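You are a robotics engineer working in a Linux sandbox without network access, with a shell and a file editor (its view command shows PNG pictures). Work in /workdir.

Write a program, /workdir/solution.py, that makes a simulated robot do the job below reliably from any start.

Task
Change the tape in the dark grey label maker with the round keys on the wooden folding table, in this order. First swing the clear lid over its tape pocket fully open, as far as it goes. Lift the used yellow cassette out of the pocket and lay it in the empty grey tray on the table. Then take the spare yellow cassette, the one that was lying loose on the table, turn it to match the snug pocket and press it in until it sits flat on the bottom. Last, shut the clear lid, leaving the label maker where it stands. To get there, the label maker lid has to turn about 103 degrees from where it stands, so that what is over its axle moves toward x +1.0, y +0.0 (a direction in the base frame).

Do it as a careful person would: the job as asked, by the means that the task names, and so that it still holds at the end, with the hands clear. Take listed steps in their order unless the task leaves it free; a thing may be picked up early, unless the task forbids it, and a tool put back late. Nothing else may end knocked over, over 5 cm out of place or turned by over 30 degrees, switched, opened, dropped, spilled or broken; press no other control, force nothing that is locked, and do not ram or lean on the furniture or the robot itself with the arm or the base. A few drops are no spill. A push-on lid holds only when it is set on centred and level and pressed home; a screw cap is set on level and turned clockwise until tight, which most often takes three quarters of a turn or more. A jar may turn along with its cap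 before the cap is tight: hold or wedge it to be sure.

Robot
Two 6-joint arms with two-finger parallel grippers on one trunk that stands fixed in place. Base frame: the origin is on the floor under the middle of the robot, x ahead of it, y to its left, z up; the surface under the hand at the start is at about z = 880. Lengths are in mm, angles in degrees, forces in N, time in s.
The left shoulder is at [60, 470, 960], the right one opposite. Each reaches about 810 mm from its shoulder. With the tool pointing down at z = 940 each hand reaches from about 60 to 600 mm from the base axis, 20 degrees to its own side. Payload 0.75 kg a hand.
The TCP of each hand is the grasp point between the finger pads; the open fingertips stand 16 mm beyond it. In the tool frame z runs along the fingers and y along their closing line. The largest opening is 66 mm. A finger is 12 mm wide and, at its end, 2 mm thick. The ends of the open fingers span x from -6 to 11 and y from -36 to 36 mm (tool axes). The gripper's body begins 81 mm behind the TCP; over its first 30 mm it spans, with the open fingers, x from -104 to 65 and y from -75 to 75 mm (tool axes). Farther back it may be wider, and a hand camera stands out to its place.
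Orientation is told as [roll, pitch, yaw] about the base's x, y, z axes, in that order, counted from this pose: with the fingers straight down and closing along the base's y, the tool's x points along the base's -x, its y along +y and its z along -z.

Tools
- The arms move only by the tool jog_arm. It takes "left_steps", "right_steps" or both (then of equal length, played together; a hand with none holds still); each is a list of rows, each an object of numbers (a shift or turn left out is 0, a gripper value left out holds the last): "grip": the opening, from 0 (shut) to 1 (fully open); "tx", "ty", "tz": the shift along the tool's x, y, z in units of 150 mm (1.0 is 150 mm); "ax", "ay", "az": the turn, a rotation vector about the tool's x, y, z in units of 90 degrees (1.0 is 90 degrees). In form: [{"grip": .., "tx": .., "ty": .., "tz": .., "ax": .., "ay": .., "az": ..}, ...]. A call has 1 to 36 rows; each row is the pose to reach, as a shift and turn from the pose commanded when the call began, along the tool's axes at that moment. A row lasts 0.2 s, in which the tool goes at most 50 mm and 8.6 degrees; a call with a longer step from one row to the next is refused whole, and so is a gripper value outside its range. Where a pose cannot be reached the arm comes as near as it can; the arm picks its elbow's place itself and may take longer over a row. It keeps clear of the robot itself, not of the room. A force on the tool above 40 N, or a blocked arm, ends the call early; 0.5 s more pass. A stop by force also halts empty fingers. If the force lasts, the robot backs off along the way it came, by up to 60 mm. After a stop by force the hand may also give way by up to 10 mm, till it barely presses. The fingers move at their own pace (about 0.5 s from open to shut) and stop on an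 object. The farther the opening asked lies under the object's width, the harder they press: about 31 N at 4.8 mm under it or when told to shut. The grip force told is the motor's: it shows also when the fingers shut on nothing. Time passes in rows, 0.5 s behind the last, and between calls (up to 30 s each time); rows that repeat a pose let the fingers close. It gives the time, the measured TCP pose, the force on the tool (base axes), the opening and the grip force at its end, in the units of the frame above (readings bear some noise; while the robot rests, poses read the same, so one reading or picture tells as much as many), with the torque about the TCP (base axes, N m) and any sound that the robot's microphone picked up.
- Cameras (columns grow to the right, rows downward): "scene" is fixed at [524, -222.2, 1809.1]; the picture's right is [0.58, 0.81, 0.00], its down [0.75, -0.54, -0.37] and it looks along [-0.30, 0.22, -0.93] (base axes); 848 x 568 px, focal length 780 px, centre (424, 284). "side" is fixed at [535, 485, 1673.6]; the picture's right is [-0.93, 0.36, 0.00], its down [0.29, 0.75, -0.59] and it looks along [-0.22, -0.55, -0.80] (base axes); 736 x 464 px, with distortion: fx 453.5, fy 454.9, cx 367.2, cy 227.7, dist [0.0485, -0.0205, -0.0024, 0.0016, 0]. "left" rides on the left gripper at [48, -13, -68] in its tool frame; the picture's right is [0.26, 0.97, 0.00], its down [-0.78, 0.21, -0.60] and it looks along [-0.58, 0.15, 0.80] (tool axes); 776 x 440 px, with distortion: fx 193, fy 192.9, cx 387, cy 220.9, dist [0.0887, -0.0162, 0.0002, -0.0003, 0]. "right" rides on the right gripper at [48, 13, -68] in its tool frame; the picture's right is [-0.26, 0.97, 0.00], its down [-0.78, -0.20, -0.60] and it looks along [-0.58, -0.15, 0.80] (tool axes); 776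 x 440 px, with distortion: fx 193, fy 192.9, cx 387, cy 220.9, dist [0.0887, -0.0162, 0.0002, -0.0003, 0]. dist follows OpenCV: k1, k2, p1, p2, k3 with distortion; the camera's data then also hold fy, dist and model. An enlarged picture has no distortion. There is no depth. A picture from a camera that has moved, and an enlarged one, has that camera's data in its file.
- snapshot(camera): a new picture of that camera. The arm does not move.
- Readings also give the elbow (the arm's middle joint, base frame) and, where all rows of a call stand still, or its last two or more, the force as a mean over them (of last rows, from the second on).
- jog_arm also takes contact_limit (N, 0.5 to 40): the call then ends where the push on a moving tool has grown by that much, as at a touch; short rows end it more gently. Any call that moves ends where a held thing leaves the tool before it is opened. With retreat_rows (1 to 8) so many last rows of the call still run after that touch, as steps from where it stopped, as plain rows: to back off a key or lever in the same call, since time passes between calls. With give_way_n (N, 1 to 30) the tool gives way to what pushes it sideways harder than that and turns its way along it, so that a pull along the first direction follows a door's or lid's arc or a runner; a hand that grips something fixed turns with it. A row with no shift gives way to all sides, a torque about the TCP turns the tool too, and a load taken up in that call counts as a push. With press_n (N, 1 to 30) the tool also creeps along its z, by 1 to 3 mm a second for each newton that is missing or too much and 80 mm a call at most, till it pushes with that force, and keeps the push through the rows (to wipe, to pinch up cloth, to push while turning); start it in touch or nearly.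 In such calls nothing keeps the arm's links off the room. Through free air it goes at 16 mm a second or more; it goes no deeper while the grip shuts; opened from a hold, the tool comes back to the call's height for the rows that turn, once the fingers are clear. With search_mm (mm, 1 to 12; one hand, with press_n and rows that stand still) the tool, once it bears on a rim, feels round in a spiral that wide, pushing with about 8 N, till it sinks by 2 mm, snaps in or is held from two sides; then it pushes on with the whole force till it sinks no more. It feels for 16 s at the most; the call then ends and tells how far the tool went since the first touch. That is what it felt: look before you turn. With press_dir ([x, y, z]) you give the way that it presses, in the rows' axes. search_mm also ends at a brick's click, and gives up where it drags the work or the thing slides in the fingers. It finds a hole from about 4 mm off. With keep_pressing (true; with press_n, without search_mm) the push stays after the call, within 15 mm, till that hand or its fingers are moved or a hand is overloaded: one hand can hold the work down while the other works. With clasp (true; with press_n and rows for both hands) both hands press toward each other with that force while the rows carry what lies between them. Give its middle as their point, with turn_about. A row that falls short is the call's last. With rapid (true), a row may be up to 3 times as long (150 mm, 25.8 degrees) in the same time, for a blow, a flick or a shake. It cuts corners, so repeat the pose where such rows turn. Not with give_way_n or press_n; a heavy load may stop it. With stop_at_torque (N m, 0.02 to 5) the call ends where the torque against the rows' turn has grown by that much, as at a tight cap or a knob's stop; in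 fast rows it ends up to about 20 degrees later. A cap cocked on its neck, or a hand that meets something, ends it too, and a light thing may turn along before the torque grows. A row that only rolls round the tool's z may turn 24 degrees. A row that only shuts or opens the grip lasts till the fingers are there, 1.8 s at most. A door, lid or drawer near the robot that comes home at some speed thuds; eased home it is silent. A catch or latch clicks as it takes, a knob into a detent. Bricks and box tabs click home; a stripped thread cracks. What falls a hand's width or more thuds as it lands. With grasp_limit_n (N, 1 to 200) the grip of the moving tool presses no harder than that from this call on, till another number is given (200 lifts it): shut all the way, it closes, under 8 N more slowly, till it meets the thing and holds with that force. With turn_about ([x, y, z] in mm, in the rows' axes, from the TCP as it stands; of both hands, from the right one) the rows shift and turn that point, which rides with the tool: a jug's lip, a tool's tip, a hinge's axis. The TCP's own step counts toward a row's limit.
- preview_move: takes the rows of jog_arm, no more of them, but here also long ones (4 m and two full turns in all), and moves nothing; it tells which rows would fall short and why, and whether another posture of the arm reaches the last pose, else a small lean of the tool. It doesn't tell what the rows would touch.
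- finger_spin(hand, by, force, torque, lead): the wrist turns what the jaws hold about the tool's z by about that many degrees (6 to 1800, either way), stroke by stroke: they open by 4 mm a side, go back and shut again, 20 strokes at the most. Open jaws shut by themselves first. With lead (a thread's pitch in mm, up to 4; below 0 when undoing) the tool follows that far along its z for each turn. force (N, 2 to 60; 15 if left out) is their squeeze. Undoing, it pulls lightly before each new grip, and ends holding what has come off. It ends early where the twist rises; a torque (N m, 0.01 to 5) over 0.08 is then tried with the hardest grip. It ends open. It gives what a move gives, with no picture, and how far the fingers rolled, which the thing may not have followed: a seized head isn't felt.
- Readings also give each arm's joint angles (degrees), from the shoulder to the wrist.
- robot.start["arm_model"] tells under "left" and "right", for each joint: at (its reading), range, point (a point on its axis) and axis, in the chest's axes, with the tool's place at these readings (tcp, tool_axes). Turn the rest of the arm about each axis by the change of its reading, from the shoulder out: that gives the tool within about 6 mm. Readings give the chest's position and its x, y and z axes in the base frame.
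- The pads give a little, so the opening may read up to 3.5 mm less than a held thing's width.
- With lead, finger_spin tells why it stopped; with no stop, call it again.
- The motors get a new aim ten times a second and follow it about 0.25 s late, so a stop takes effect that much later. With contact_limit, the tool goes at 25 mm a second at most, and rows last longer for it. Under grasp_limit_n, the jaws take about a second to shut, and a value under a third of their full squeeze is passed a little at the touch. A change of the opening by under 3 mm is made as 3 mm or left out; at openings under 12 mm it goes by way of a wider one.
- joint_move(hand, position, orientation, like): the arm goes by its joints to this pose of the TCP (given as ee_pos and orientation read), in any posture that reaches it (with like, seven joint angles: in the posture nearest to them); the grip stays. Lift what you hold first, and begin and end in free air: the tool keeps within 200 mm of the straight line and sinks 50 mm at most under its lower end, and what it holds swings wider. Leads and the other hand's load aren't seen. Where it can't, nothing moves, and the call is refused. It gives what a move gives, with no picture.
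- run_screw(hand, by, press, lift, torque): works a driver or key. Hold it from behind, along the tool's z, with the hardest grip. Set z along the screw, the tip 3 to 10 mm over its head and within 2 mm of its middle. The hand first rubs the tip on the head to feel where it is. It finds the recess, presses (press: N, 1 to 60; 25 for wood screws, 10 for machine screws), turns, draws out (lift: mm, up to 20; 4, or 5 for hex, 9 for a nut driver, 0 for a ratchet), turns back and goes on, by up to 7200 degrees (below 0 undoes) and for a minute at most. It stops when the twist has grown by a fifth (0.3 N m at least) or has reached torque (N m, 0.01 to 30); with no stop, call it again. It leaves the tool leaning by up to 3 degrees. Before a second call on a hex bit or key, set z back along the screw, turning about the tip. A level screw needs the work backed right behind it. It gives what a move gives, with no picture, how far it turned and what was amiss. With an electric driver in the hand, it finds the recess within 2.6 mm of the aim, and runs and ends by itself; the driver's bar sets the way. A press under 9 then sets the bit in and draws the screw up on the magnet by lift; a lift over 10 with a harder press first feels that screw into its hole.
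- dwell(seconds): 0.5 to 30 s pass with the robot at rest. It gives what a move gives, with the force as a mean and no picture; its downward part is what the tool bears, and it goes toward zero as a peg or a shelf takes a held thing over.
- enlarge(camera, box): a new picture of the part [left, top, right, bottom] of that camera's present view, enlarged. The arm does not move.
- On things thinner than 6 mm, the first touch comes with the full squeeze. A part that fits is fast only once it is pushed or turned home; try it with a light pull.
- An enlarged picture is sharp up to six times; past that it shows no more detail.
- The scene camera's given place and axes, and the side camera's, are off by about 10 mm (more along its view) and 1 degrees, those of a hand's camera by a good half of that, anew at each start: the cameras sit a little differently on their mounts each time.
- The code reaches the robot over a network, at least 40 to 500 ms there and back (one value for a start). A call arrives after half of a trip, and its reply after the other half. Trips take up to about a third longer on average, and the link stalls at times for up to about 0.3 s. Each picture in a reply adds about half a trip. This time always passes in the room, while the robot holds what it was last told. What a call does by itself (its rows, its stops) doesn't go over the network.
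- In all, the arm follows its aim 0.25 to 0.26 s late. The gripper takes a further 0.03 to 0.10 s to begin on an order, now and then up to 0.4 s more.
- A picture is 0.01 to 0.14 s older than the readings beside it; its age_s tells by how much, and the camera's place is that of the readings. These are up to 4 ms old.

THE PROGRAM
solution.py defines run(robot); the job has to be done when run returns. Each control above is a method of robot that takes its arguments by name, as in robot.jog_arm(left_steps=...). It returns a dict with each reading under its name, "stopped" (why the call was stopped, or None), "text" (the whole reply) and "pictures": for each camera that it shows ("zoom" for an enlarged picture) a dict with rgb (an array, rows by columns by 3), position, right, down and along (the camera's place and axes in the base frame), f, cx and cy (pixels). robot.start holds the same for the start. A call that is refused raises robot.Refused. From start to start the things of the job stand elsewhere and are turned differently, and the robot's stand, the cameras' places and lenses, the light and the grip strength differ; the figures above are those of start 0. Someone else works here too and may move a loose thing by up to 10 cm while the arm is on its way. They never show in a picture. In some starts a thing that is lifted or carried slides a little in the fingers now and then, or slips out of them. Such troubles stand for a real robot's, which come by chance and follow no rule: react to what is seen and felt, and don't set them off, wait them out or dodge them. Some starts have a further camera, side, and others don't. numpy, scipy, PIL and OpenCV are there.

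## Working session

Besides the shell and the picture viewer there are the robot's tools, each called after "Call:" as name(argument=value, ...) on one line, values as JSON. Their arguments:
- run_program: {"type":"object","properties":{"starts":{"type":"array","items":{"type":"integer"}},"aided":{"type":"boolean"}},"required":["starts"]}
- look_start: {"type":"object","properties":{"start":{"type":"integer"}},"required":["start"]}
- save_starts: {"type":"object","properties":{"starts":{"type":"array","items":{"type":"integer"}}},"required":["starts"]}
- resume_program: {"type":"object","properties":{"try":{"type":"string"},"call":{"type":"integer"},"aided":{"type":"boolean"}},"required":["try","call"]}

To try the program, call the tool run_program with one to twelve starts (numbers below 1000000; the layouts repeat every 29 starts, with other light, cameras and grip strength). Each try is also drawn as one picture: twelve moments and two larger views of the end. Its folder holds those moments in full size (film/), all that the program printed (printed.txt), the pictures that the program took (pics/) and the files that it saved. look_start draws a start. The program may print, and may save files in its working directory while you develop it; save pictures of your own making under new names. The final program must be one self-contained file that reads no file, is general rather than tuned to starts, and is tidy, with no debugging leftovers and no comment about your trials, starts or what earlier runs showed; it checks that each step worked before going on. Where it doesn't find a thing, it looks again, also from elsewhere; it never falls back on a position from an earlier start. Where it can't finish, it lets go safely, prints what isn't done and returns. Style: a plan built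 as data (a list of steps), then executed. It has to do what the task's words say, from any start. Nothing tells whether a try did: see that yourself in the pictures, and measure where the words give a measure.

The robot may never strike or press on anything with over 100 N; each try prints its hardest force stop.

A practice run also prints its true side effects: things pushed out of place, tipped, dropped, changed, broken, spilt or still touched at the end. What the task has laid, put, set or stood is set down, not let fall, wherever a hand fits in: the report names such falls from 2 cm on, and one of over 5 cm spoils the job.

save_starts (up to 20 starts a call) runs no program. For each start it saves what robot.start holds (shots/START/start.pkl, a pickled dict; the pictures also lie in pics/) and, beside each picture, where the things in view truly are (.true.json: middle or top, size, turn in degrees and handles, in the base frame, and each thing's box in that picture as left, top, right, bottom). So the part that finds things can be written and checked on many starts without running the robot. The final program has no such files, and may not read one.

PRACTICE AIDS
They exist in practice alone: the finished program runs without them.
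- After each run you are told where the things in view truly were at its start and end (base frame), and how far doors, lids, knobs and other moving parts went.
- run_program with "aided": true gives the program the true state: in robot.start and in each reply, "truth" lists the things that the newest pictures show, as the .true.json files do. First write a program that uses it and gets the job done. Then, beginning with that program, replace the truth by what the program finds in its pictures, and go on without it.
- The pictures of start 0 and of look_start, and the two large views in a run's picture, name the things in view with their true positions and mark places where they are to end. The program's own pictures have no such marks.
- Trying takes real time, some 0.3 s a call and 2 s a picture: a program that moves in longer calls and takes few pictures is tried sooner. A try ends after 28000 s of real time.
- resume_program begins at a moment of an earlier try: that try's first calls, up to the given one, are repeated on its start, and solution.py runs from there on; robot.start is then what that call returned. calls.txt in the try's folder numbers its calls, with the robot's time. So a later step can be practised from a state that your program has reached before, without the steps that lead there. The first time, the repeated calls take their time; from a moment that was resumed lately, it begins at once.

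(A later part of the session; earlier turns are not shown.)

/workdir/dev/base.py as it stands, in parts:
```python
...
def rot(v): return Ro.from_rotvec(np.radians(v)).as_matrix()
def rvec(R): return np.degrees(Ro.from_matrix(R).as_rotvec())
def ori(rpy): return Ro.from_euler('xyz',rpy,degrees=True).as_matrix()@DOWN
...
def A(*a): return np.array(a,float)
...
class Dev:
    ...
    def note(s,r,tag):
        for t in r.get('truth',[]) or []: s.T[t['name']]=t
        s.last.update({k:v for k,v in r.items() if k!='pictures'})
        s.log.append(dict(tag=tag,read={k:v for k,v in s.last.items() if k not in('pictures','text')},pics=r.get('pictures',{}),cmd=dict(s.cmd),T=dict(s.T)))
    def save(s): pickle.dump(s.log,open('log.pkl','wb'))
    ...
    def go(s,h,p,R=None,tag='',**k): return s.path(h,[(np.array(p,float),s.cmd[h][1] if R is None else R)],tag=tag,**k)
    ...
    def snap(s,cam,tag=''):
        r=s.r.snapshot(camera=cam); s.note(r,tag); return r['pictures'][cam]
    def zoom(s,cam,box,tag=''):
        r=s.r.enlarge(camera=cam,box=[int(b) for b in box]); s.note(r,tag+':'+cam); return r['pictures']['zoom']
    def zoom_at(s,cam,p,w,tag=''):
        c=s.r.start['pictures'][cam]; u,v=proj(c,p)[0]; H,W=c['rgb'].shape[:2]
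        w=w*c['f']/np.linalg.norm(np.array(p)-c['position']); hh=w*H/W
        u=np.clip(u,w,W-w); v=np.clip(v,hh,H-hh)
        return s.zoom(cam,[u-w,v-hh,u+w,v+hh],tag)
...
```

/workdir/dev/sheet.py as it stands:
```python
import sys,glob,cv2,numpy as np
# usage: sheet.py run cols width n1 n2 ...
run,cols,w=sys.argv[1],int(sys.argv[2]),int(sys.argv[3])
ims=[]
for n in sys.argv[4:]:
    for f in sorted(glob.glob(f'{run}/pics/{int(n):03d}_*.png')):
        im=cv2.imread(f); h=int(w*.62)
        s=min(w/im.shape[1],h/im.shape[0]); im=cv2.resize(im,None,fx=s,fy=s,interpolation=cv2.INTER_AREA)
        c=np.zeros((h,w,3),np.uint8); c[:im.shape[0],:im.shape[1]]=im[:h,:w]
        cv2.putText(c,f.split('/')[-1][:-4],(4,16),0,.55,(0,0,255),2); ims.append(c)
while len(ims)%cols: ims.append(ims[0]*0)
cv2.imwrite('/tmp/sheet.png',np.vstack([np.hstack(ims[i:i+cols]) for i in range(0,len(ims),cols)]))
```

Call:
run_program(starts=[1,6])

```text
start 1: the program ran to its end; ended at 66 s after 62 calls; force stops 0; side effects: none; picture: runs/005_start1/film.png
truly, at the start (base frame, mm): label maker lid middle [458.0, 50.0, 925.0], turned to -0.0 degrees (shut 0.0, open 105.0); label tape cassette middle [460.0, 50.0, 905.0], turned -90.0 degrees; odds and ends tray middle [319.0, -237.0, 895.0], turned 149.0 degrees; spare tape cassette middle [317.0, 235.0, 889.0], turned 39.0 degrees; label maker tape bay top [460.0, 50.0, 896.0], turned -90.0 degrees; label maker power key middle [322.0, 85.0, 923.0], slid to -0.0 (shut 0.0, open 4.0); label maker socks key middle [357.0, 90.0, 923.0], slid to -0.0 (shut 0.0, open 4.0); label maker print key middle [322.0, 15.0, 923.0], slid to -0.0 (shut 0.0, open 4.0); label maker towels key middle [357.0, 50.0, 923.0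], slid to -0.0 (shut 0.0, open 4.0); label maker sheets key middle [357.0, 10.0, 923.0], slid to -0.0 (shut 0.0, open 4.0); label maker middle [400.0, 10.0, 900.0], turned -90.0 degrees; stain brush middle [520.0, 240.0, 897.0], turned -80.0 degrees; sponge middle [520.0, 370.0, 896.0]; label maker cord middle [610.0, 62.0, 890.0]; kitchen scale tare button middle [514.0, -385.0, 899.0], slid to -0.0 (shut 0.0, open 2.0)
truly, at the end (base frame, mm): label maker lid middle [458.0, 50.0, 925.0], turned to -0.0 degrees (shut 0.0, open 105.0); label tape cassette middle [460.0, 50.0, 905.0], turned -90.0 degrees; odds and ends tray middle [319.0, -237.0, 895.0], turned 149.0 degrees; spare tape cassette middle [317.0, 235.0, 889.0], turned 39.0 degrees; label maker tape bay top [460.0, 50.0, 896.0], turned -90.0 degrees; label maker sheets key middle [357.0, 10.0, 923.0], slid to -0.0 (shut 0.0, open 4.0); label maker middle [400.0, 10.0, 900.0], turned -90.0 degrees; label maker towels key middle [357.0, 50.0, 923.0], slid to -0.0 (shut 0.0, open 4.0); label maker print key middle [322.0, 15.0, 923.0], slid to -0.0 (shut 0.0, open 4.0); label maker cord middle [610.0, 62.0, 890.0]; label maker socks key middle [357.0, 90.0, 923.0], slid to -0.0 (shut 0.0, open 4.0); label maker power key middle [322.0, 85.0, 923.0], slid to -0.0 (shut 0.0, open 4.0); label maker plug middle [640.0, 175.0, 894.0], turned 0.0 degrees; stain brush middle [520.0, 240.0, 897.0], turned -80.0 degrees; coat button middle [775.0, -115.0, 886.0], turned -81.0 degrees; pocket finds dish middle [790.0, -80.0, 892.0], turned -90.0 degrees
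truly, parts that move: label maker lid turns from 0 (shut) to 105 (open) degrees: -0 at the start, -0 to -0 on the way, -0 at the end; label maker power key slides from 0 (shut) to 4 (open) mm: -0 at the start, -0 to -0 on the way, -0 at the end; label maker socks key slides from 0 (shut) to 4 (open) mm: -0 at the start, -0 to -0 on the way, -0 at the end; label maker print key slides from 0 (shut) to 4 (open) mm: -0 at the start, -0 to -0 on the way, -0 at the end; label maker towels key slides from 0 (shut) to 4 (open) mm: -0 at the start, -0 to -0 on the way, -0 at the end; label maker sheets key slides from 0 (shut) to 4 (open) mm: -0 at the start, -0 to -0 on the way, -0 at the end; kitchen scale tare button slides from 0 (shut) to 2 (open) mm: -0 at the start, -0 to -0 on the way, -0 at the end
l -1 [0.08, 0.54, 0.93, 0.57, 0.21, 0.05] 
l -2 [-0.11, 0.34, 1.2, 0.52, 0.02, -0.03] 
l -3 [-0.01, 0.62, 0.83, 0.34, 0.38, -0.01] 
l -4 [0.23, 0.65, 0.62, 0.37, 0.57, 0.08] 
l -5 [0.14, 0.58, 0.9, 0.49, 0.38, 0.31] 
l -4.5 [-0.18, 0.06, 0.35, 0.04, -0.28, -0.38] 
l -4 [-0.31, -0.46, 0.01, 0.23, -0.41, -0.32] 
l -3.5 [-0.24, -0.94, 0.17, -0.04, -0.64, 0.04] 
l -3 [-0.39, -0.89, -0.19, 0.26, -0.26, -0.22] 
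l -2 [-0.26, -0.96, 0.13, 0.06, -0.62, -0.14] 
l -1 [-0.36, -1.2, -0.1, 0.28, -0.53, -0.62] 
l 0 [-0.07, -1.03, -0.35, -0.24, -0.14, -0.23] 
l -0.5 [-0.05, -0.32, 0.12, 0.31, 0.05, 0.05] 
l -1 [-0.0, 0.13, 0.47, 0.57, 0.14, 0.02] 
l -1.5 [-0.08, 0.63, 0.6, 0.48, 0.23, -0.05] 
l -2 [-0.15, 0.75, 0.49, 0.66, 0.14, -0.16] 
l -3 [-0.18, 0.75, 0.34, 0.72, 0.4, -0.29] 
l -4 [-0.25, 0.84, 0.4, 0.81, 0.36, -0.47] 
l -1 [0.04, 1.44, 0.44, 0.39, -0.13, 0.26] 
l -2 [0.05, 2.65, -0.37, 0.59, 0.53, 0.28] 
l -3 [0.04, 2.84, -0.84, 0.63, 0.83, -0.11] 
l -4 [0.05, 2.19, -0.06, 0.25, 0.26, 0.14] 
l -5 [-0.04, 2.36, -0.1, 0.49, 0.48, 0.13] 
l -4.5 [-0.32, 1.71, 0.14, 0.21, -0.28, -0.01] 
l -4 [-0.3, 1.2, 0.53, 0.16, -0.63, -0.19] 
l -3.5 [-0.14, 0.64, -0.06, 0.03, -0.04, -0.25] 
l -3 [-0.07, 0.13, -0.48, -0.03, 0.06, -0.07] 
l -2 [-0.07, -0.51, -0.33, -0.07, -0.14, -0.03] 
l -1 [-0.09, -0.32, -1.05, 0.03, 0.09, -0.31] 
l 0 [-0.07, -0.3, -0.98, -0.14, 0.28, -0.47] 
l -0.5 [0.08, 0.33, -0.61, 0.42, 0.88, -0.07] 
l -1 [-0.01, 0.73, 0.12, 0.6, 0.3, 0.18] 
l -1.5 [0.16, 1.29, 0.06, 0.35, 0.46, 0.14] 
l -2 [0.16, 1.77, 0.41, 0.48, 0.46, 0.02] 
l -3 [0.1, 1.73, 0.33, 0.62, 0.76, 0.05] 
l -4 [0.13, 1.48, 0.91, 0.32, 0.39, 0.4] 
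r -1 [-0.02, 0.77, 0.08, 0.34, 0.48, 0.22] 
r -2 [0.12, 1.89, -0.18, 0.38, 0.74, -0.19] 
r -3 [0.06, 2.15, -0.02, 0.54, 0.65, -0.18] 
r -4 [0.13, 2.01, -0.03, 0.57, 0.86, -0.01] 
r -5 [0.05, 1.51, 0.84, 0.57, 0.3, 0.21] 
r -4.5 [-0.15, 0.96, 0.36, 0.07, -0.36, -0.12] 
r -4 [-0.3, 0.43, -0.2, 0.36, 0.48, -0.4] 
r -3.5 [-0.27, -0.17, 0.16, 0.17, -0.12, -0.22] 
r -3 [-0.33, -0.56, 0.1, 0.37, -0.13, -0.43] 
r -2 [-0.23, -1.12, -0.09, 0.33, -0.11, -0.33] 
r -1 [-0.14, -0.73, -0.53, -0.03, 0.04, -0.13] 
r 0 [-0.25, -0.97, -0.15, 0.27, -0.11, -0.39] 
r -0.5 [-0.01, -0.45, 0.4, 0.68, 0.45, 0.06] 
r -1 [0.08, 0.15, -0.11, 0.78, 0.72, -0.21] 
r -1.5 [0.11, 0.68, 0.35, 0.46, 0.64, -0.07] 
r -2 [0.07, 1.17, 0.74, 0.63, 0.34, 0.37] 
r -3 [0.13, 2.08, 0.09, 0.45, 0.53, 0.25] 
r -4 [0.33, 1.98, 0.06, 0.56, 0.61, 0.33]

start 6: the program ran to its end; ended at 84 s after 62 calls; force stops 0; side effects: none; picture: runs/005_start6/film.png
truly, at the start (base frame, mm): label maker lid middle [508.0, 50.0, 925.0], turned to -0.0 degrees (shut 0.0, open 105.0); label tape cassette middle [510.0, 50.0, 905.0], turned -90.0 degrees; odds and ends tray middle [378.0, -253.0, 895.0], turned 157.0 degrees; spare tape cassette middle [481.0, 174.0, 889.0], turned 154.0 degrees; label maker tape bay top [510.0, 50.0, 896.0], turned -90.0 degrees; label maker power key middle [372.0, 85.0, 923.0], slid to -0.0 (shut 0.0, open 4.0); label maker print key middle [372.0, 15.0, 923.0], slid to -0.0 (shut 0.0, open 4.0); label maker socks key middle [407.0, 90.0, 923.0], slid to -0.0 (shut 0.0, open 4.0); label maker towels key middle [407.0, 50.0, 923.0], slid to -0.0 (shut 0.0, open 4.0); label maker sheets key middle [407.0, 10.0, 923.0], slid to -0.0 (shut 0.0, open 4.0); label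 maker middle [450.0, 10.0, 900.0], turned -90.0 degrees; stain brush middle [570.0, 240.0, 897.0], turned -80.0 degrees; yellow dishcloth middle [393.0, -452.0, 881.0], its own corners [[299.0, -358.0, 881.0], [286.0, -526.0, 881.0], [482.0, -542.0, 883.0], [496.0, -375.0, 881.0]], 100% lying open; sponge middle [570.0, 370.0, 896.0]; label maker cord middle [660.0, 62.0, 890.0]
truly, at the end (base frame, mm): label maker lid middle [508.0, 50.0, 925.0], turned to -0.0 degrees (shut 0.0, open 105.0); label tape cassette middle [510.0, 50.0, 905.0], turned -90.0 degrees; odds and ends tray middle [378.0, -253.0, 895.0], turned 157.0 degrees; spare tape cassette middle [481.0, 174.0, 889.0], turned 154.0 degrees; label maker tape bay top [510.0, 50.0, 896.0], turned -90.0 degrees; label maker sheets key middle [407.0, 10.0, 923.0], slid to -0.0 (shut 0.0, open 4.0); label maker towels key middle [407.0, 50.0, 923.0], slid to -0.0 (shut 0.0, open 4.0); label maker middle [450.0, 10.0, 900.0], turned -90.0 degrees; label maker print key middle [372.0, 15.0, 923.0], slid to -0.0 (shut 0.0, open 4.0); label maker socks key middle [407.0, 90.0, 923.0], slid to -0.0 (shut 0.0, open 4.0); label maker power key middle [372.0, 85.0, 923.0], slid to -0.0 (shut 0.0, open 4.0); label maker cord middle [660.0, 62.0, 890.0]; stain brush middle [570.0, 240.0, 897.0], turned -80.0 degrees; label maker plug middle [690.0, 175.0, 894.0], turned 0.0 degrees; kitchen scale middle [650.0, -330.0, 889.0], turned -90.0 degrees; coat button middle [825.0, -115.0, 886.0], turned -81.0 degrees
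truly, parts that move: label maker lid turns from 0 (shut) to 105 (open) degrees: -0 at the start, -0 to -0 on the way, -0 at the end; label maker power key slides from 0 (shut) to 4 (open) mm: -0 at the start, -0 to -0 on the way, -0 at the end; label maker print key slides from 0 (shut) to 4 (open) mm: -0 at the start, -0 to -0 on the way, -0 at the end; label maker socks key slides from 0 (shut) to 4 (open) mm: -0 at the start, -0 to -0 on the way, -0 at the end; label maker towels key slides from 0 (shut) to 4 (open) mm: -0 at the start, -0 to -0 on the way, -0 at the end; label maker sheets key slides from 0 (shut) to 4 (open) mm: -0 at the start, -0 to -0 on the way, -0 at the end; kitchen scale tare button slides from 0 (shut) to 2 (open) mm: -0 at the start, -0 to -0 on the way, -0 at the end
l -1 [0.17, 0.85, 0.89, 0.25, 0.0, 0.36] 
l -2 [0.09, 0.9, 0.62, 0.52, 0.27, -0.03] 
l -3 [-0.08, 0.86, 0.65, 0.6, 0.11, -0.23] 
l -4 [0.09, 0.9, 0.75, 0.25, 0.28, 0.35] 
l -5 [0.16, 0.84, 0.73, 0.2, 0.19, 0.23] 
l -4.5 [-0.05, 0.37, 0.28, -0.13, -0.32, -0.1] 
l -4 [-0.14, -0.19, 0.2, -0.04, -0.36, 0.08] 
l -3.5 [-0.24, -0.65, -0.02, 0.18, -0.44, -0.28] 
l -3 [-0.37, -0.97, -0.1, 0.11, -0.41, -0.24] 
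l -2 [-0.14, -0.81, -0.32, -0.18, -0.12, 0.16] 
l -1 [-0.09, -1.08, -0.1, -0.18, -0.28, -0.26] 
l 0 [-0.06, -0.92, -0.34, -0.1, -0.11, -0.12] 
l -0.5 [0.12, -0.37, 0.32, 0.35, 0.27, -0.1] 
l -1 [0.28, 0.11, 0.61, 0.05, 0.3, 0.16] 
l -1.5 [0.17, 0.63, 0.44, 0.37, 0.39, 0.04] 
l -2 [0.08, 0.85, 0.65, 0.55, 0.24, 0.03] 
l -3 [0.1, 0.71, 0.9, 0.41, 0.07, 0.04] 
l -4 [0.09, 0.63, 0.97, 0.53, 0.06, 0.3] 
l -1 [0.09, 0.84, -0.01, 0.46, 0.51, -0.23] 
l -2 [0.07, 1.81, 0.28, 0.6, 0.38, -0.04] 
l -3 [0.12, 2.36, 0.04, 0.44, 0.49, 0.1] 
l -4 [0.13, 2.39, -0.08, 0.34, 0.65, 0.05] 
l -5 [0.13, 2.62, -0.51, 0.35, 0.68, -0.09] 
l -4.5 [-0.12, 1.94, -0.87, 0.35, 0.08, -0.5] 
l -4 [-0.15, 1.45, -0.19, 0.19, -0.05, 0.01] 
l -3.5 [-0.22, 0.83, 0.31, 0.14, -0.42, -0.16] 
l -3 [-0.2, 0.38, -0.22, 0.11, 0.08, -0.42] 
l -2 [-0.26, -0.23, -1.0, 0.2, 0.28, -0.49] 
l -1 [-0.19, -0.77, 0.05, 0.13, -0.39, -0.06] 
l 0 [-0.09, -0.65, -0.18, -0.18, -0.12, -0.12] 
l -0.5 [0.17, 0.06, 0.14, 0.38, 0.09, 0.12] 
l -1 [0.19, 0.61, -0.16, 0.38, 0.49, 0.22] 
l -1.5 [0.04, 1.1, 0.27, 0.51, 0.05, 0.08] 
l -2 [0.21, 1.41, 0.14, 0.22, 0.43, 0.26] 
l -3 [0.05, 1.97, 0.58, 0.49, 0.08, 0.34] 
l -4 [0.07, 2.29, 0.07, 0.44, 0.47, 0.07] 
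r -1 [0.16, 1.86, -0.29, 0.61, 0.59, 0.02] 
r -2 [0.14, 2.18, -0.58, 0.55, 0.61, -0.1] 
r -3 [0.18, 2.1, -0.09, 0.53, 0.61, 0.03] 
r -4 [0.1, 2.01, 0.19, 0.76, 0.55, 0.02] 
r -5 [0.07, 1.82, 0.43, 0.64, 0.32, 0.16] 
r -4.5 [-0.17, 1.27, 0.27, 0.32, -0.09, -0.07] 
r -4 [-0.27, 0.8, 0.03, 0.48, -0.27, -0.29] 
r -3.5 [-0.11, 0.37, -0.57, 0.07, 0.16, -0.07] 
r -3 [-0.15, -0.15, -0.32, 0.19, -0.07, -0.32] 
r -2 [-0.21, -0.85, 0.19, 0.17, -0.29, -0.19] 
r -1 [-0.19, -0.82, -0.06, 0.16, -0.25, -0.3] 
r 0 [-0.18, -0.89, 0.41, 0.1, -0.36, -0.21] 
r -0.5 [0.05, -0.12, 0.32, 0.59, -0.22, 0.15] 
r -1 [-0.02, 0.31, 0.66, 0.75, -0.19, 0.01] 
r -1.5 [-0.11, 0.86, 0.4, 0.89, 0.17, -0.17] 
r -2 [0.01, 1.34, 0.26, 0.58, -0.12, 0.03] 
r -3 [-0.04, 1.63, 0.78, 0.77, -0.12, 0.04] 
r -4 [-0.05, 1.65, 0.71, 0.75, -0.07, -0.04]
```

```bash
cd /workdir
python3 dev/sheet.py runs/003_start0 2 776 7 11 14 18
```

```text
(no output)
```

View /tmp/sheet.png

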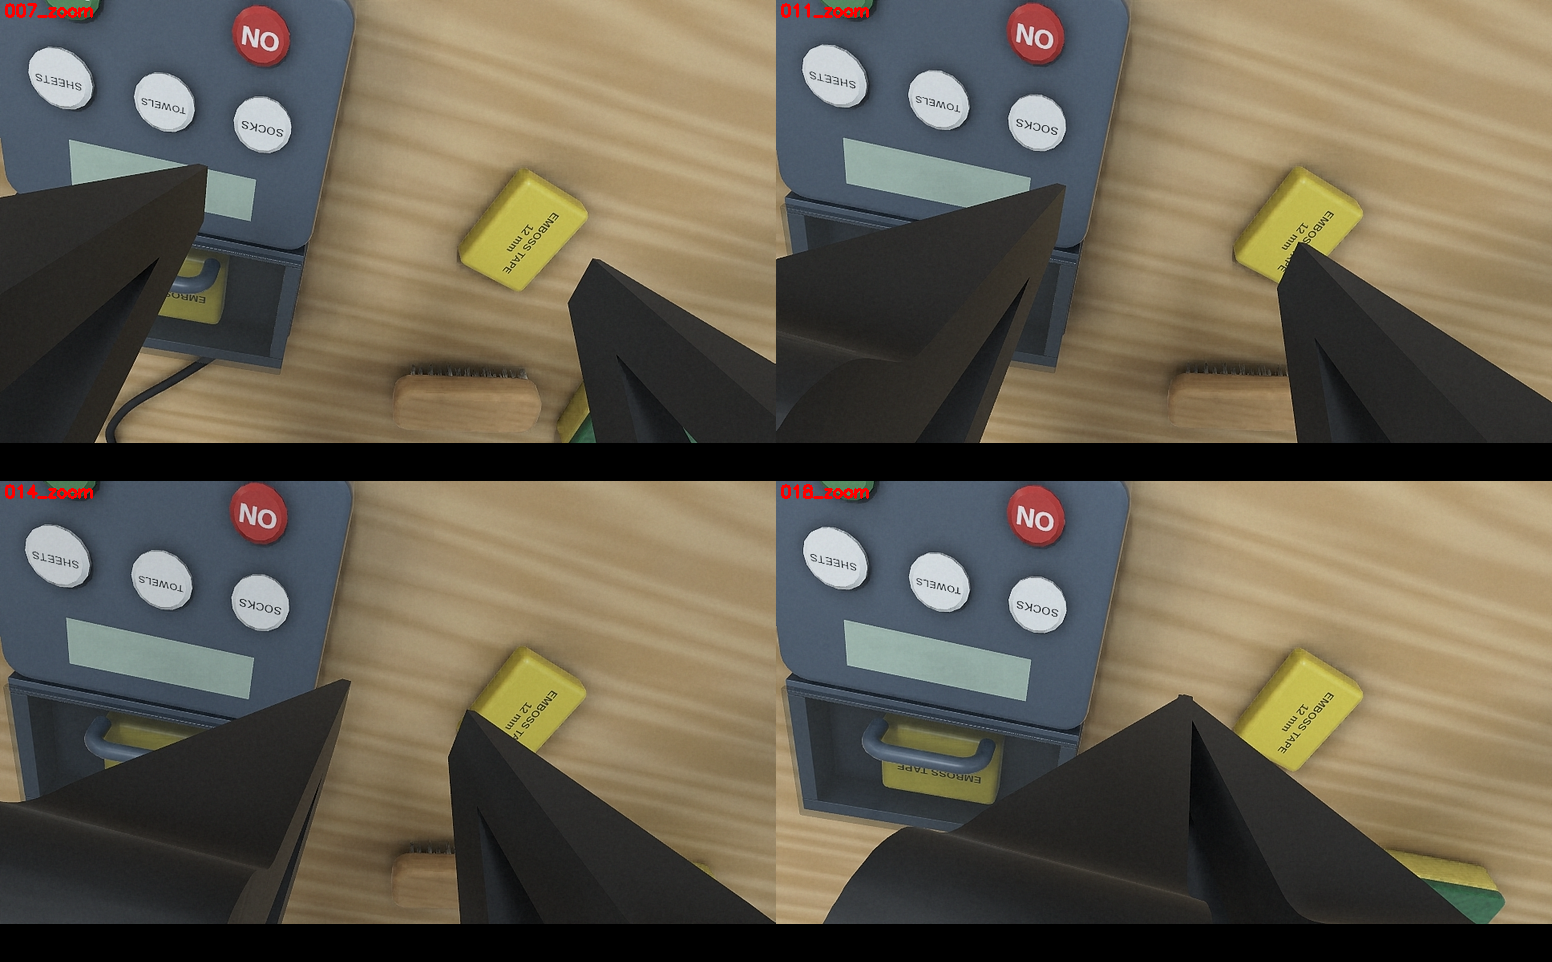

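```bash
cd /workdir/dev; cat > vis.py <<'E'
from base import *
from scipy.optimize import least_squares
class View:
    def __init__(s,pic):
        s.rgb=pic['rgb']; s.img=s.rgb.astype(np.float32)
        s.pos=np.array(pic['position'],float)
        s.axes=Ro.from_matrix(np.array([pic['right'],pic['down'],pic['along']],float).T).as_matrix()
        s.f=A(pic['f'],pic.get('fy',pic['f'])); s.c=A(pic['cx'],pic['cy']); s.dist=np.array(pic.get('dist',np.zeros(5)),float)
    def project(s,P):
        d=(np.asarray(P)-s.pos)@s.axes
        z=np.maximum(d[...,2],1.); x,y=d[...,0]/z,d[...,1]/z
        k1,k2,p1,p2,k3=s.dist; r=np.minimum(x*x+y*y,4.5); g=1+k1*r+k2*r*r+k3*r**3
        return np.stack([x*g+2*p1*x*y+p2*(r+2*x*x),y*g+p1*(r+2*y*y)+2*p2*x*y],-1)*s.f+s.c
    def sample(s,img,uv):
        uv=uv.astype(np.float32)
        return cv2.remap(img,uv[...,0],uv[...,1],cv2.INTER_LINEAR,borderMode=cv2.BORDER_CONSTANT,borderValue=(np.nan,)*3)
def ring(cx,cy,r,zs,n=24):
    a=np.linspace(0,2*np.pi,n,endpoint=False)
    return np.vstack([np.c_[cx+r*np.cos(a),cy+r*np.sin(a),np.full(n,z)] for z in zs])
def box(x,y,z): return np.array([[a,b,c] for a in x for b in y for c in z],float)
def rbox(x,y,z,r,e):
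    out=[]
    for sx,cx in((-1,x[0]+r),(1,x[1]-r)):
        for sy,cy in((-1,y[0]+r),(1,y[1]-r)):
            for sz,cz in((-1,z[0]+e),(1,z[1]-e)):
                for b in np.radians([0,30,60,90]):
                    for a in np.radians([0,22.5,45,67.5,90]):
                        q=r-e+e*np.cos(b); out.append([cx+sx*q*np.cos(a),cy+sy*q*np.sin(a),cz+sz*e*np.sin(b)])
    return np.array(out)
def outline(v,W,gap):
    """samples on the silhouette of convex point set W (world): idx a, idx b, t, outward normal"""
    d=(W-v.pos)@v.axes
    if d[:,2].min()<4: return None
    xy=(d[:,:2]/d[:,2:]).astype(np.float32)
    h=cv2.convexHull(xy*1000,returnPoints=False).ravel(); a,b=h,np.roll(h,-1)
    ln=np.linalg.norm(xy[b]-xy[a],axis=1)*(d[a,2]+d[b,2])/2; cum=np.r_[0,np.cumsum(ln)]
    at=np.arange(gap/2,cum[-1],gap); k=np.searchsorted(cum,at)-1; t=((at-cum[k])/ln[k])[:,None]
    a,b=a[k],b[k]; P=W[a]*(1-t)+W[b]*t; T=W[b]-W[a]; T/=np.linalg.norm(T,axis=1)[:,None]
    uv=v.project(P); tg=v.project(P+.1*T)-uv; n=np.c_[tg[:,1],-tg[:,0]]; n/=np.linalg.norm(n,axis=1)[:,None]+1e-9
    return a,b,t,uv,n
def find_edges(v,uv,n,reach,chan,least):
    s=np.linspace(-1,1,41)[None,:]*max(reach,5)
    col=v.sample(v.img,uv[:,None]+s[...,None]*n[:,None])
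    pr=chan(col); k=max(2,int(round(1.5/(s[0,1]-s[0,0]))))
    g=np.nan_to_num(pr[:,:-2*k]-pr[:,2*k:],nan=-1e3); sm=s[0,k:-k]
    i=np.argmax(g*(1-.4*(sm/sm[-1])**2),1); r=np.arange(len(i)); top=g[r,i]
    w=np.clip(g-.5*top[:,None],0,None)*(np.abs(np.arange(g.shape[1])-i[:,None])<=2*k)
    off=(w*sm).sum(1)/(w.sum(1)+1e-9)
    return off,(top>least)&(i>0)&(i<g.shape[1]-1)
lum=lambda c:c.mean(-1)
CH=dict(bright=(lum,25),dark=(lambda c:-lum(c),12),
 red=(lambda c:c[...,0]-c[...,2],25),green=(lambda c:c[...,1]-c[...,2],12),
 blue=(lambda c:255*(c[...,2]-c[...,0])/(c[...,2]+c[...,0]+30),20),
 yellow=(lambda c:255*(c[...,1]-c[...,2])/(c[...,1]+c[...,2]+30),25))
def maker(m):
    P=[('bright',box((m['d0'],m['d1']),(-m['dy'],m['dy']),(m['dz'],)))]
    key=lambda x,y,r:np.vstack([ring(x,y,r,(40,m['kz'])),ring(x,y,r-1.5,(46,))])
    P+=[('bright',key(-103,y,m['kr'])) for y in(-40,0,40)]
    P+=[('red',key(-138,35,m['cr'])),('green',key(-138,-35,m['cr']))]
    P+=[('dark',box((-32,32),(-60,60),(m['pz'],)))]
    P+=[('blue',np.vstack([rbox((m['b0'],-40),(-m['by'],m['by']),(0,40),m['br'],3),box((-39,m['px']),(-m['py'],m['py']),(4,m['pz']))]))]
    return P
M0=dict(d0=-75,d1=-53,dy=40,dz=40.2,kz=44.5,kr=12,cr=11,pz=43,b0=-158,by=68,br=12,px=39.5,py=67.5)
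def matches(v,parts,R,t,reach,gap=2.):
    out=[]
    for j,(ch,P) in enumerate(parts):
        o=outline(v,P@R.T+t,gap)
        if o is None: continue
        a,b,w,uv,n=o
        px=v.f[0]/np.linalg.norm(P.mean(0)@R.T+t-v.pos)
        off,ok=find_edges(v,uv,n,reach*px,*CH[ch])
        out.append((j,a[ok],b[ok],w[ok],(uv+off[:,None]*n)[ok],n[ok]))
    return out
def resid(v,parts,R,t,ms):
    r=[]
    for j,a,b,w,uv,n in ms:
        P=parts[j][1]; W=(P[a]*(1-w)+P[b]*w)@R.T+t
        r.append(((v.project(W)-uv)*n).sum(1)*((W-v.pos)@v.axes[:,2])/v.f[0])
    return np.concatenate(r)
def fit(v,parts,R,t,reaches=(12,8,5,3,2,1.5),about=None):
    about=v.pos if about is None else about
    for reach in reaches:
        ms=matches(v,parts,R,t,reach)
        mv=lambda x:(rot(x[3:])@R,rot(x[3:])@(t-about)+about+x[:3])
        s=least_squares(lambda x:np.r_[resid(v,parts,*mv(x),ms),x[:3]*.01*reach,x[3:]*.01*reach],np.zeros(6),loss='cauchy',f_scale=reach/5)
        R,t=mv(s.x)
    return R,t,ms,resid(v,parts,R,t,ms)
def draw(v,parts,R,t,ms=()):
    im=v.rgb.copy()
    for ch,P in parts:
        o=outline(v,P@R.T+t,1.)
        if o:
            for u in o[3]:
                if abs(u).max()<5000: cv2.circle(im,tuple(np.round(u).astype(int).tolist()),0,(255,0,255))
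    for m in ms:
        for u in m[4]: cv2.circle(im,tuple(np.round(u).astype(int).tolist()),1,(0,255,0))
    return im
def sheet(ims,cols,w=776,out='/tmp/a.png'):
    o=[]
    for im in ims:
        h=int(w*.6); s=min(w/im.shape[1],h/im.shape[0]); im=cv2.resize(im,None,fx=s,fy=s,interpolation=cv2.INTER_AREA)
        c=np.zeros((h,w,3),np.uint8); c[:im.shape[0],:im.shape[1]]=im[:h,:w]; o.append(c)
    while len(o)%cols:o.append(o[0]*0)
    cv2.imwrite(out,np.vstack([np.hstack(o[i:i+cols]) for i in range(0,len(o),cols)])[...,::-1])
E
cat > m2.py <<'E'
from vis import *
L=pickle.load(open('../runs/003_start0/log.pkl','rb'))
ims=[];F=[]
for i in (3,4,21,22,24,25,27,28,31,34,38,39,41,42,46,47):
    l=L[i]; v=View(list(l['pics'].values())[0]); B=np.array(l['T']['label maker tape bay']['top'])-[0,0,16]
    p=np.array(l['read']['left_ee_pos'])
    R,t,ms,r=fit(v,maker(M0),np.eye(3),B,reaches=(16,16,12,8,5,3,2,1.5))
    print(i,l['tag'],p,l['read']['left_orientation'],'dR',rvec(R.T),'dp',R.T@(p-t)+B-p,len(r),np.round(np.median(abs(r)),2))
    ims.append(draw(v,maker(M0),R,t,ms)); F.append((v,R,t))
sheet([ims[k] for k in(0,1,3,5,7,8,11,13,15)],3,640)
E
python3 m2.py
```

```text
3 maker:scene [ 306.   177.4 1098.7] [0.4, 0.7, -0.1] dR [-0.  -1.2 -0.3] dp [-3.8 -8.9 -2.3] 707 0.32
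4 maker:side [ 306.   177.4 1098.7] [0.4, 0.7, -0.1] dR [-0.3 -2.2  0.3] dp [-4.8  8.5  3.7] 692 0.39
21 look [ 368.4  102.5 1025.6] [0.1, 0.2, -0.2] dR [ 1.6 -2.6 -0.3] dp [-4.7 -2.8  1. ] 697 0.31
22 lookz:left [ 368.4  102.5 1025.6] [0.1, 0.2, -0.2] dR [ 1.5 -2.7 -0.4] dp [-4.9 -2.7  0.5] 710 0.22
24 look [400.8 127.3 988.7] [0.6, -8.8, -19.9] dR [ 1.2 -2.2 -0.9] dp [-5.7 -0.5  2.4] 532 0.31
25 lookz:left [400.8 127.3 988.7] [0.6, -8.8, -19.9] dR [ 1.5 -2.2 -1. ] dp [-5.9 -1.   2.2] 548 0.19
27 look [ 401.5   97.9 1010.6] [0.9, -29.4, -0.6] dR [ 1.5 -2.7 -0.9] dp [-5.8 -4.9  2.6] 523 0.27
28 lookz:left [ 401.5   97.9 1010.6] [0.9, -29.4, -0.6] dR [ 1.4 -2.6 -0.9] dp [-5.7 -4.7  2.4] 541 0.24
31 lookz:left [418.6  98.6 996.9] [-0.7, -30.3, 0.1] dR [3.3 0.5 1.6] dp [ 0.5 -6.6 -0.1] 208 0.3
34 lookz:left [429.5  98.9 977.7] [-0.7, -30.3, 0.1] dR [3.1 0.3 1.8] dp [-0.4 -5.5 -0.1] 186 0.25
38 look [438.6 169.9 977.9] [-1.0, -18.8, -59.7] dR [ 1.8 -1.8 -1.5] dp [-5.2  3.1  0.5] 545 0.29
39 lookz:left [438.6 169.9 977.9] [-1.0, -18.8, -59.7] dR [ 1.5 -1.8 -1.6] dp [-4.9  2.8 -0.8] 453 0.22
41 look [428.  140.9 991. ] [-0.2, -30.2, -90.0] dR [ 1.6 -1.4 -1.6] dp [-3.7  5.2 -3. ] 615 0.37
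42 lookz:left [428.  140.9 991. ] [-0.2, -30.2, -90.0] dR [ 1.7 -1.4 -1.7] dp [-3.8  5.  -3.2] 588 0.29
46 look [ 379.7  161.5 1021.9] [-0.4, -10.0, 30.1] dR [ 1.3 -2.  -0.8] dp [-1.8 -4.3  3.7] 579 0.24
47 lookz:left [ 379.7  161.5 1021.9] [-0.4, -10.0, 30.1] dR [ 1.2 -2.1 -0.8] dp [-1.8 -4.3  3.1] 580 0.24
```

View /tmp/a.png

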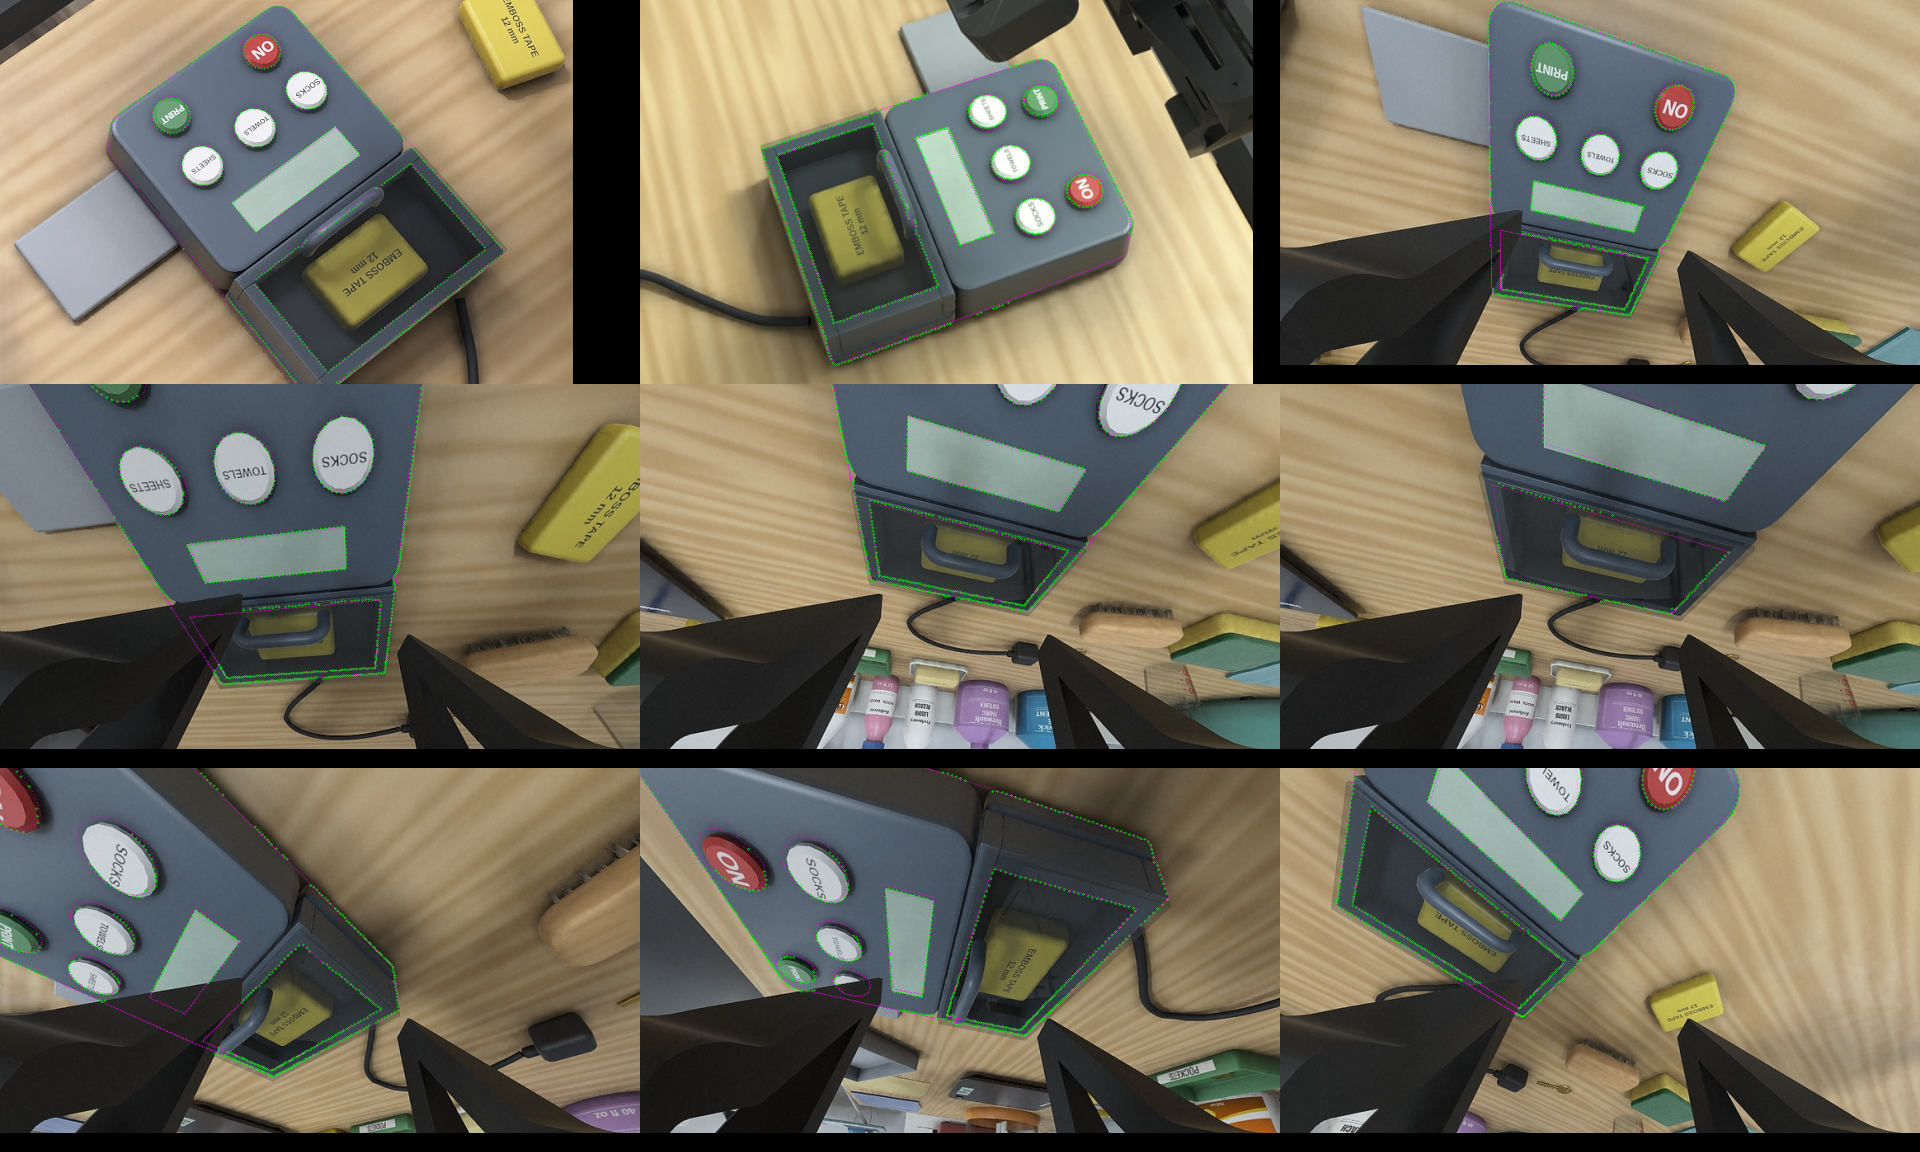

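```bash
cd /workdir/dev; cat > e4.py <<'E'
def run(robot):
    d=Dev(robot)
    B=np.array(d.T['label maker tape bay']['top']); B[2]=0
    S=np.array(d.T['spare tape cassette']['centre']); yaw=d.T['spare tape cassette']['yaw']
    g=lambda *a,**k:d.go(*a,quiet=True,hold=2,**k)
    g('right',[330,-330,1100],ori([0,0,0])); g('left',[330,330,1100],ori([0,0,0]))
    d.snap('scene','sc'); d.zoom_at('scene',B+[-60,0,920],190,'maker')
    for h in('left','right'):
        for gr in (.45,1):
            g(h,d.cmd[h][0],grip=gr); d.note(robot.dwell(seconds=.5),'dw')
            d.zoom(h,[258,140,518,287],'fing')
    for h,s in(('left',1),('right',-1)):
        for off,o in [((-130,40,1030),(0,-10,-30)),((-70,0,1030),(0,-30,0)),((-45,0,1000),(0,-32,0)),((-30,70,1000),(-35,0,0)),((-40,60,1000),(0,-35,-80))]:
            p=B+np.array(off)*[1,s,1]; R=ori(np.array(o)*[s,1,s])
            if np.linalg.norm(p-200*R[:,2]-[60,470*s,960])>590: continue
            g(h,p,R)
            d.zoom(h,[128,0,648,295],'look')
        if h=='left':
            for dy in (90,180):
                y=(yaw+dy+90+45)%180-135
                R=ori([0,-25,y]); g(h,[S[0],S[1],1040],R); g(h,S-90*R[:,2],R)
                d.zoom(h,[208,40,568,244],'spare'); g(h,[S[0],S[1],1040],R)
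        g(h,[330,330*s,1100],ori([0,0,0]))
    d.save()
E
cat base.py e4.py > ../solution.py
```

```text
(no output)
```

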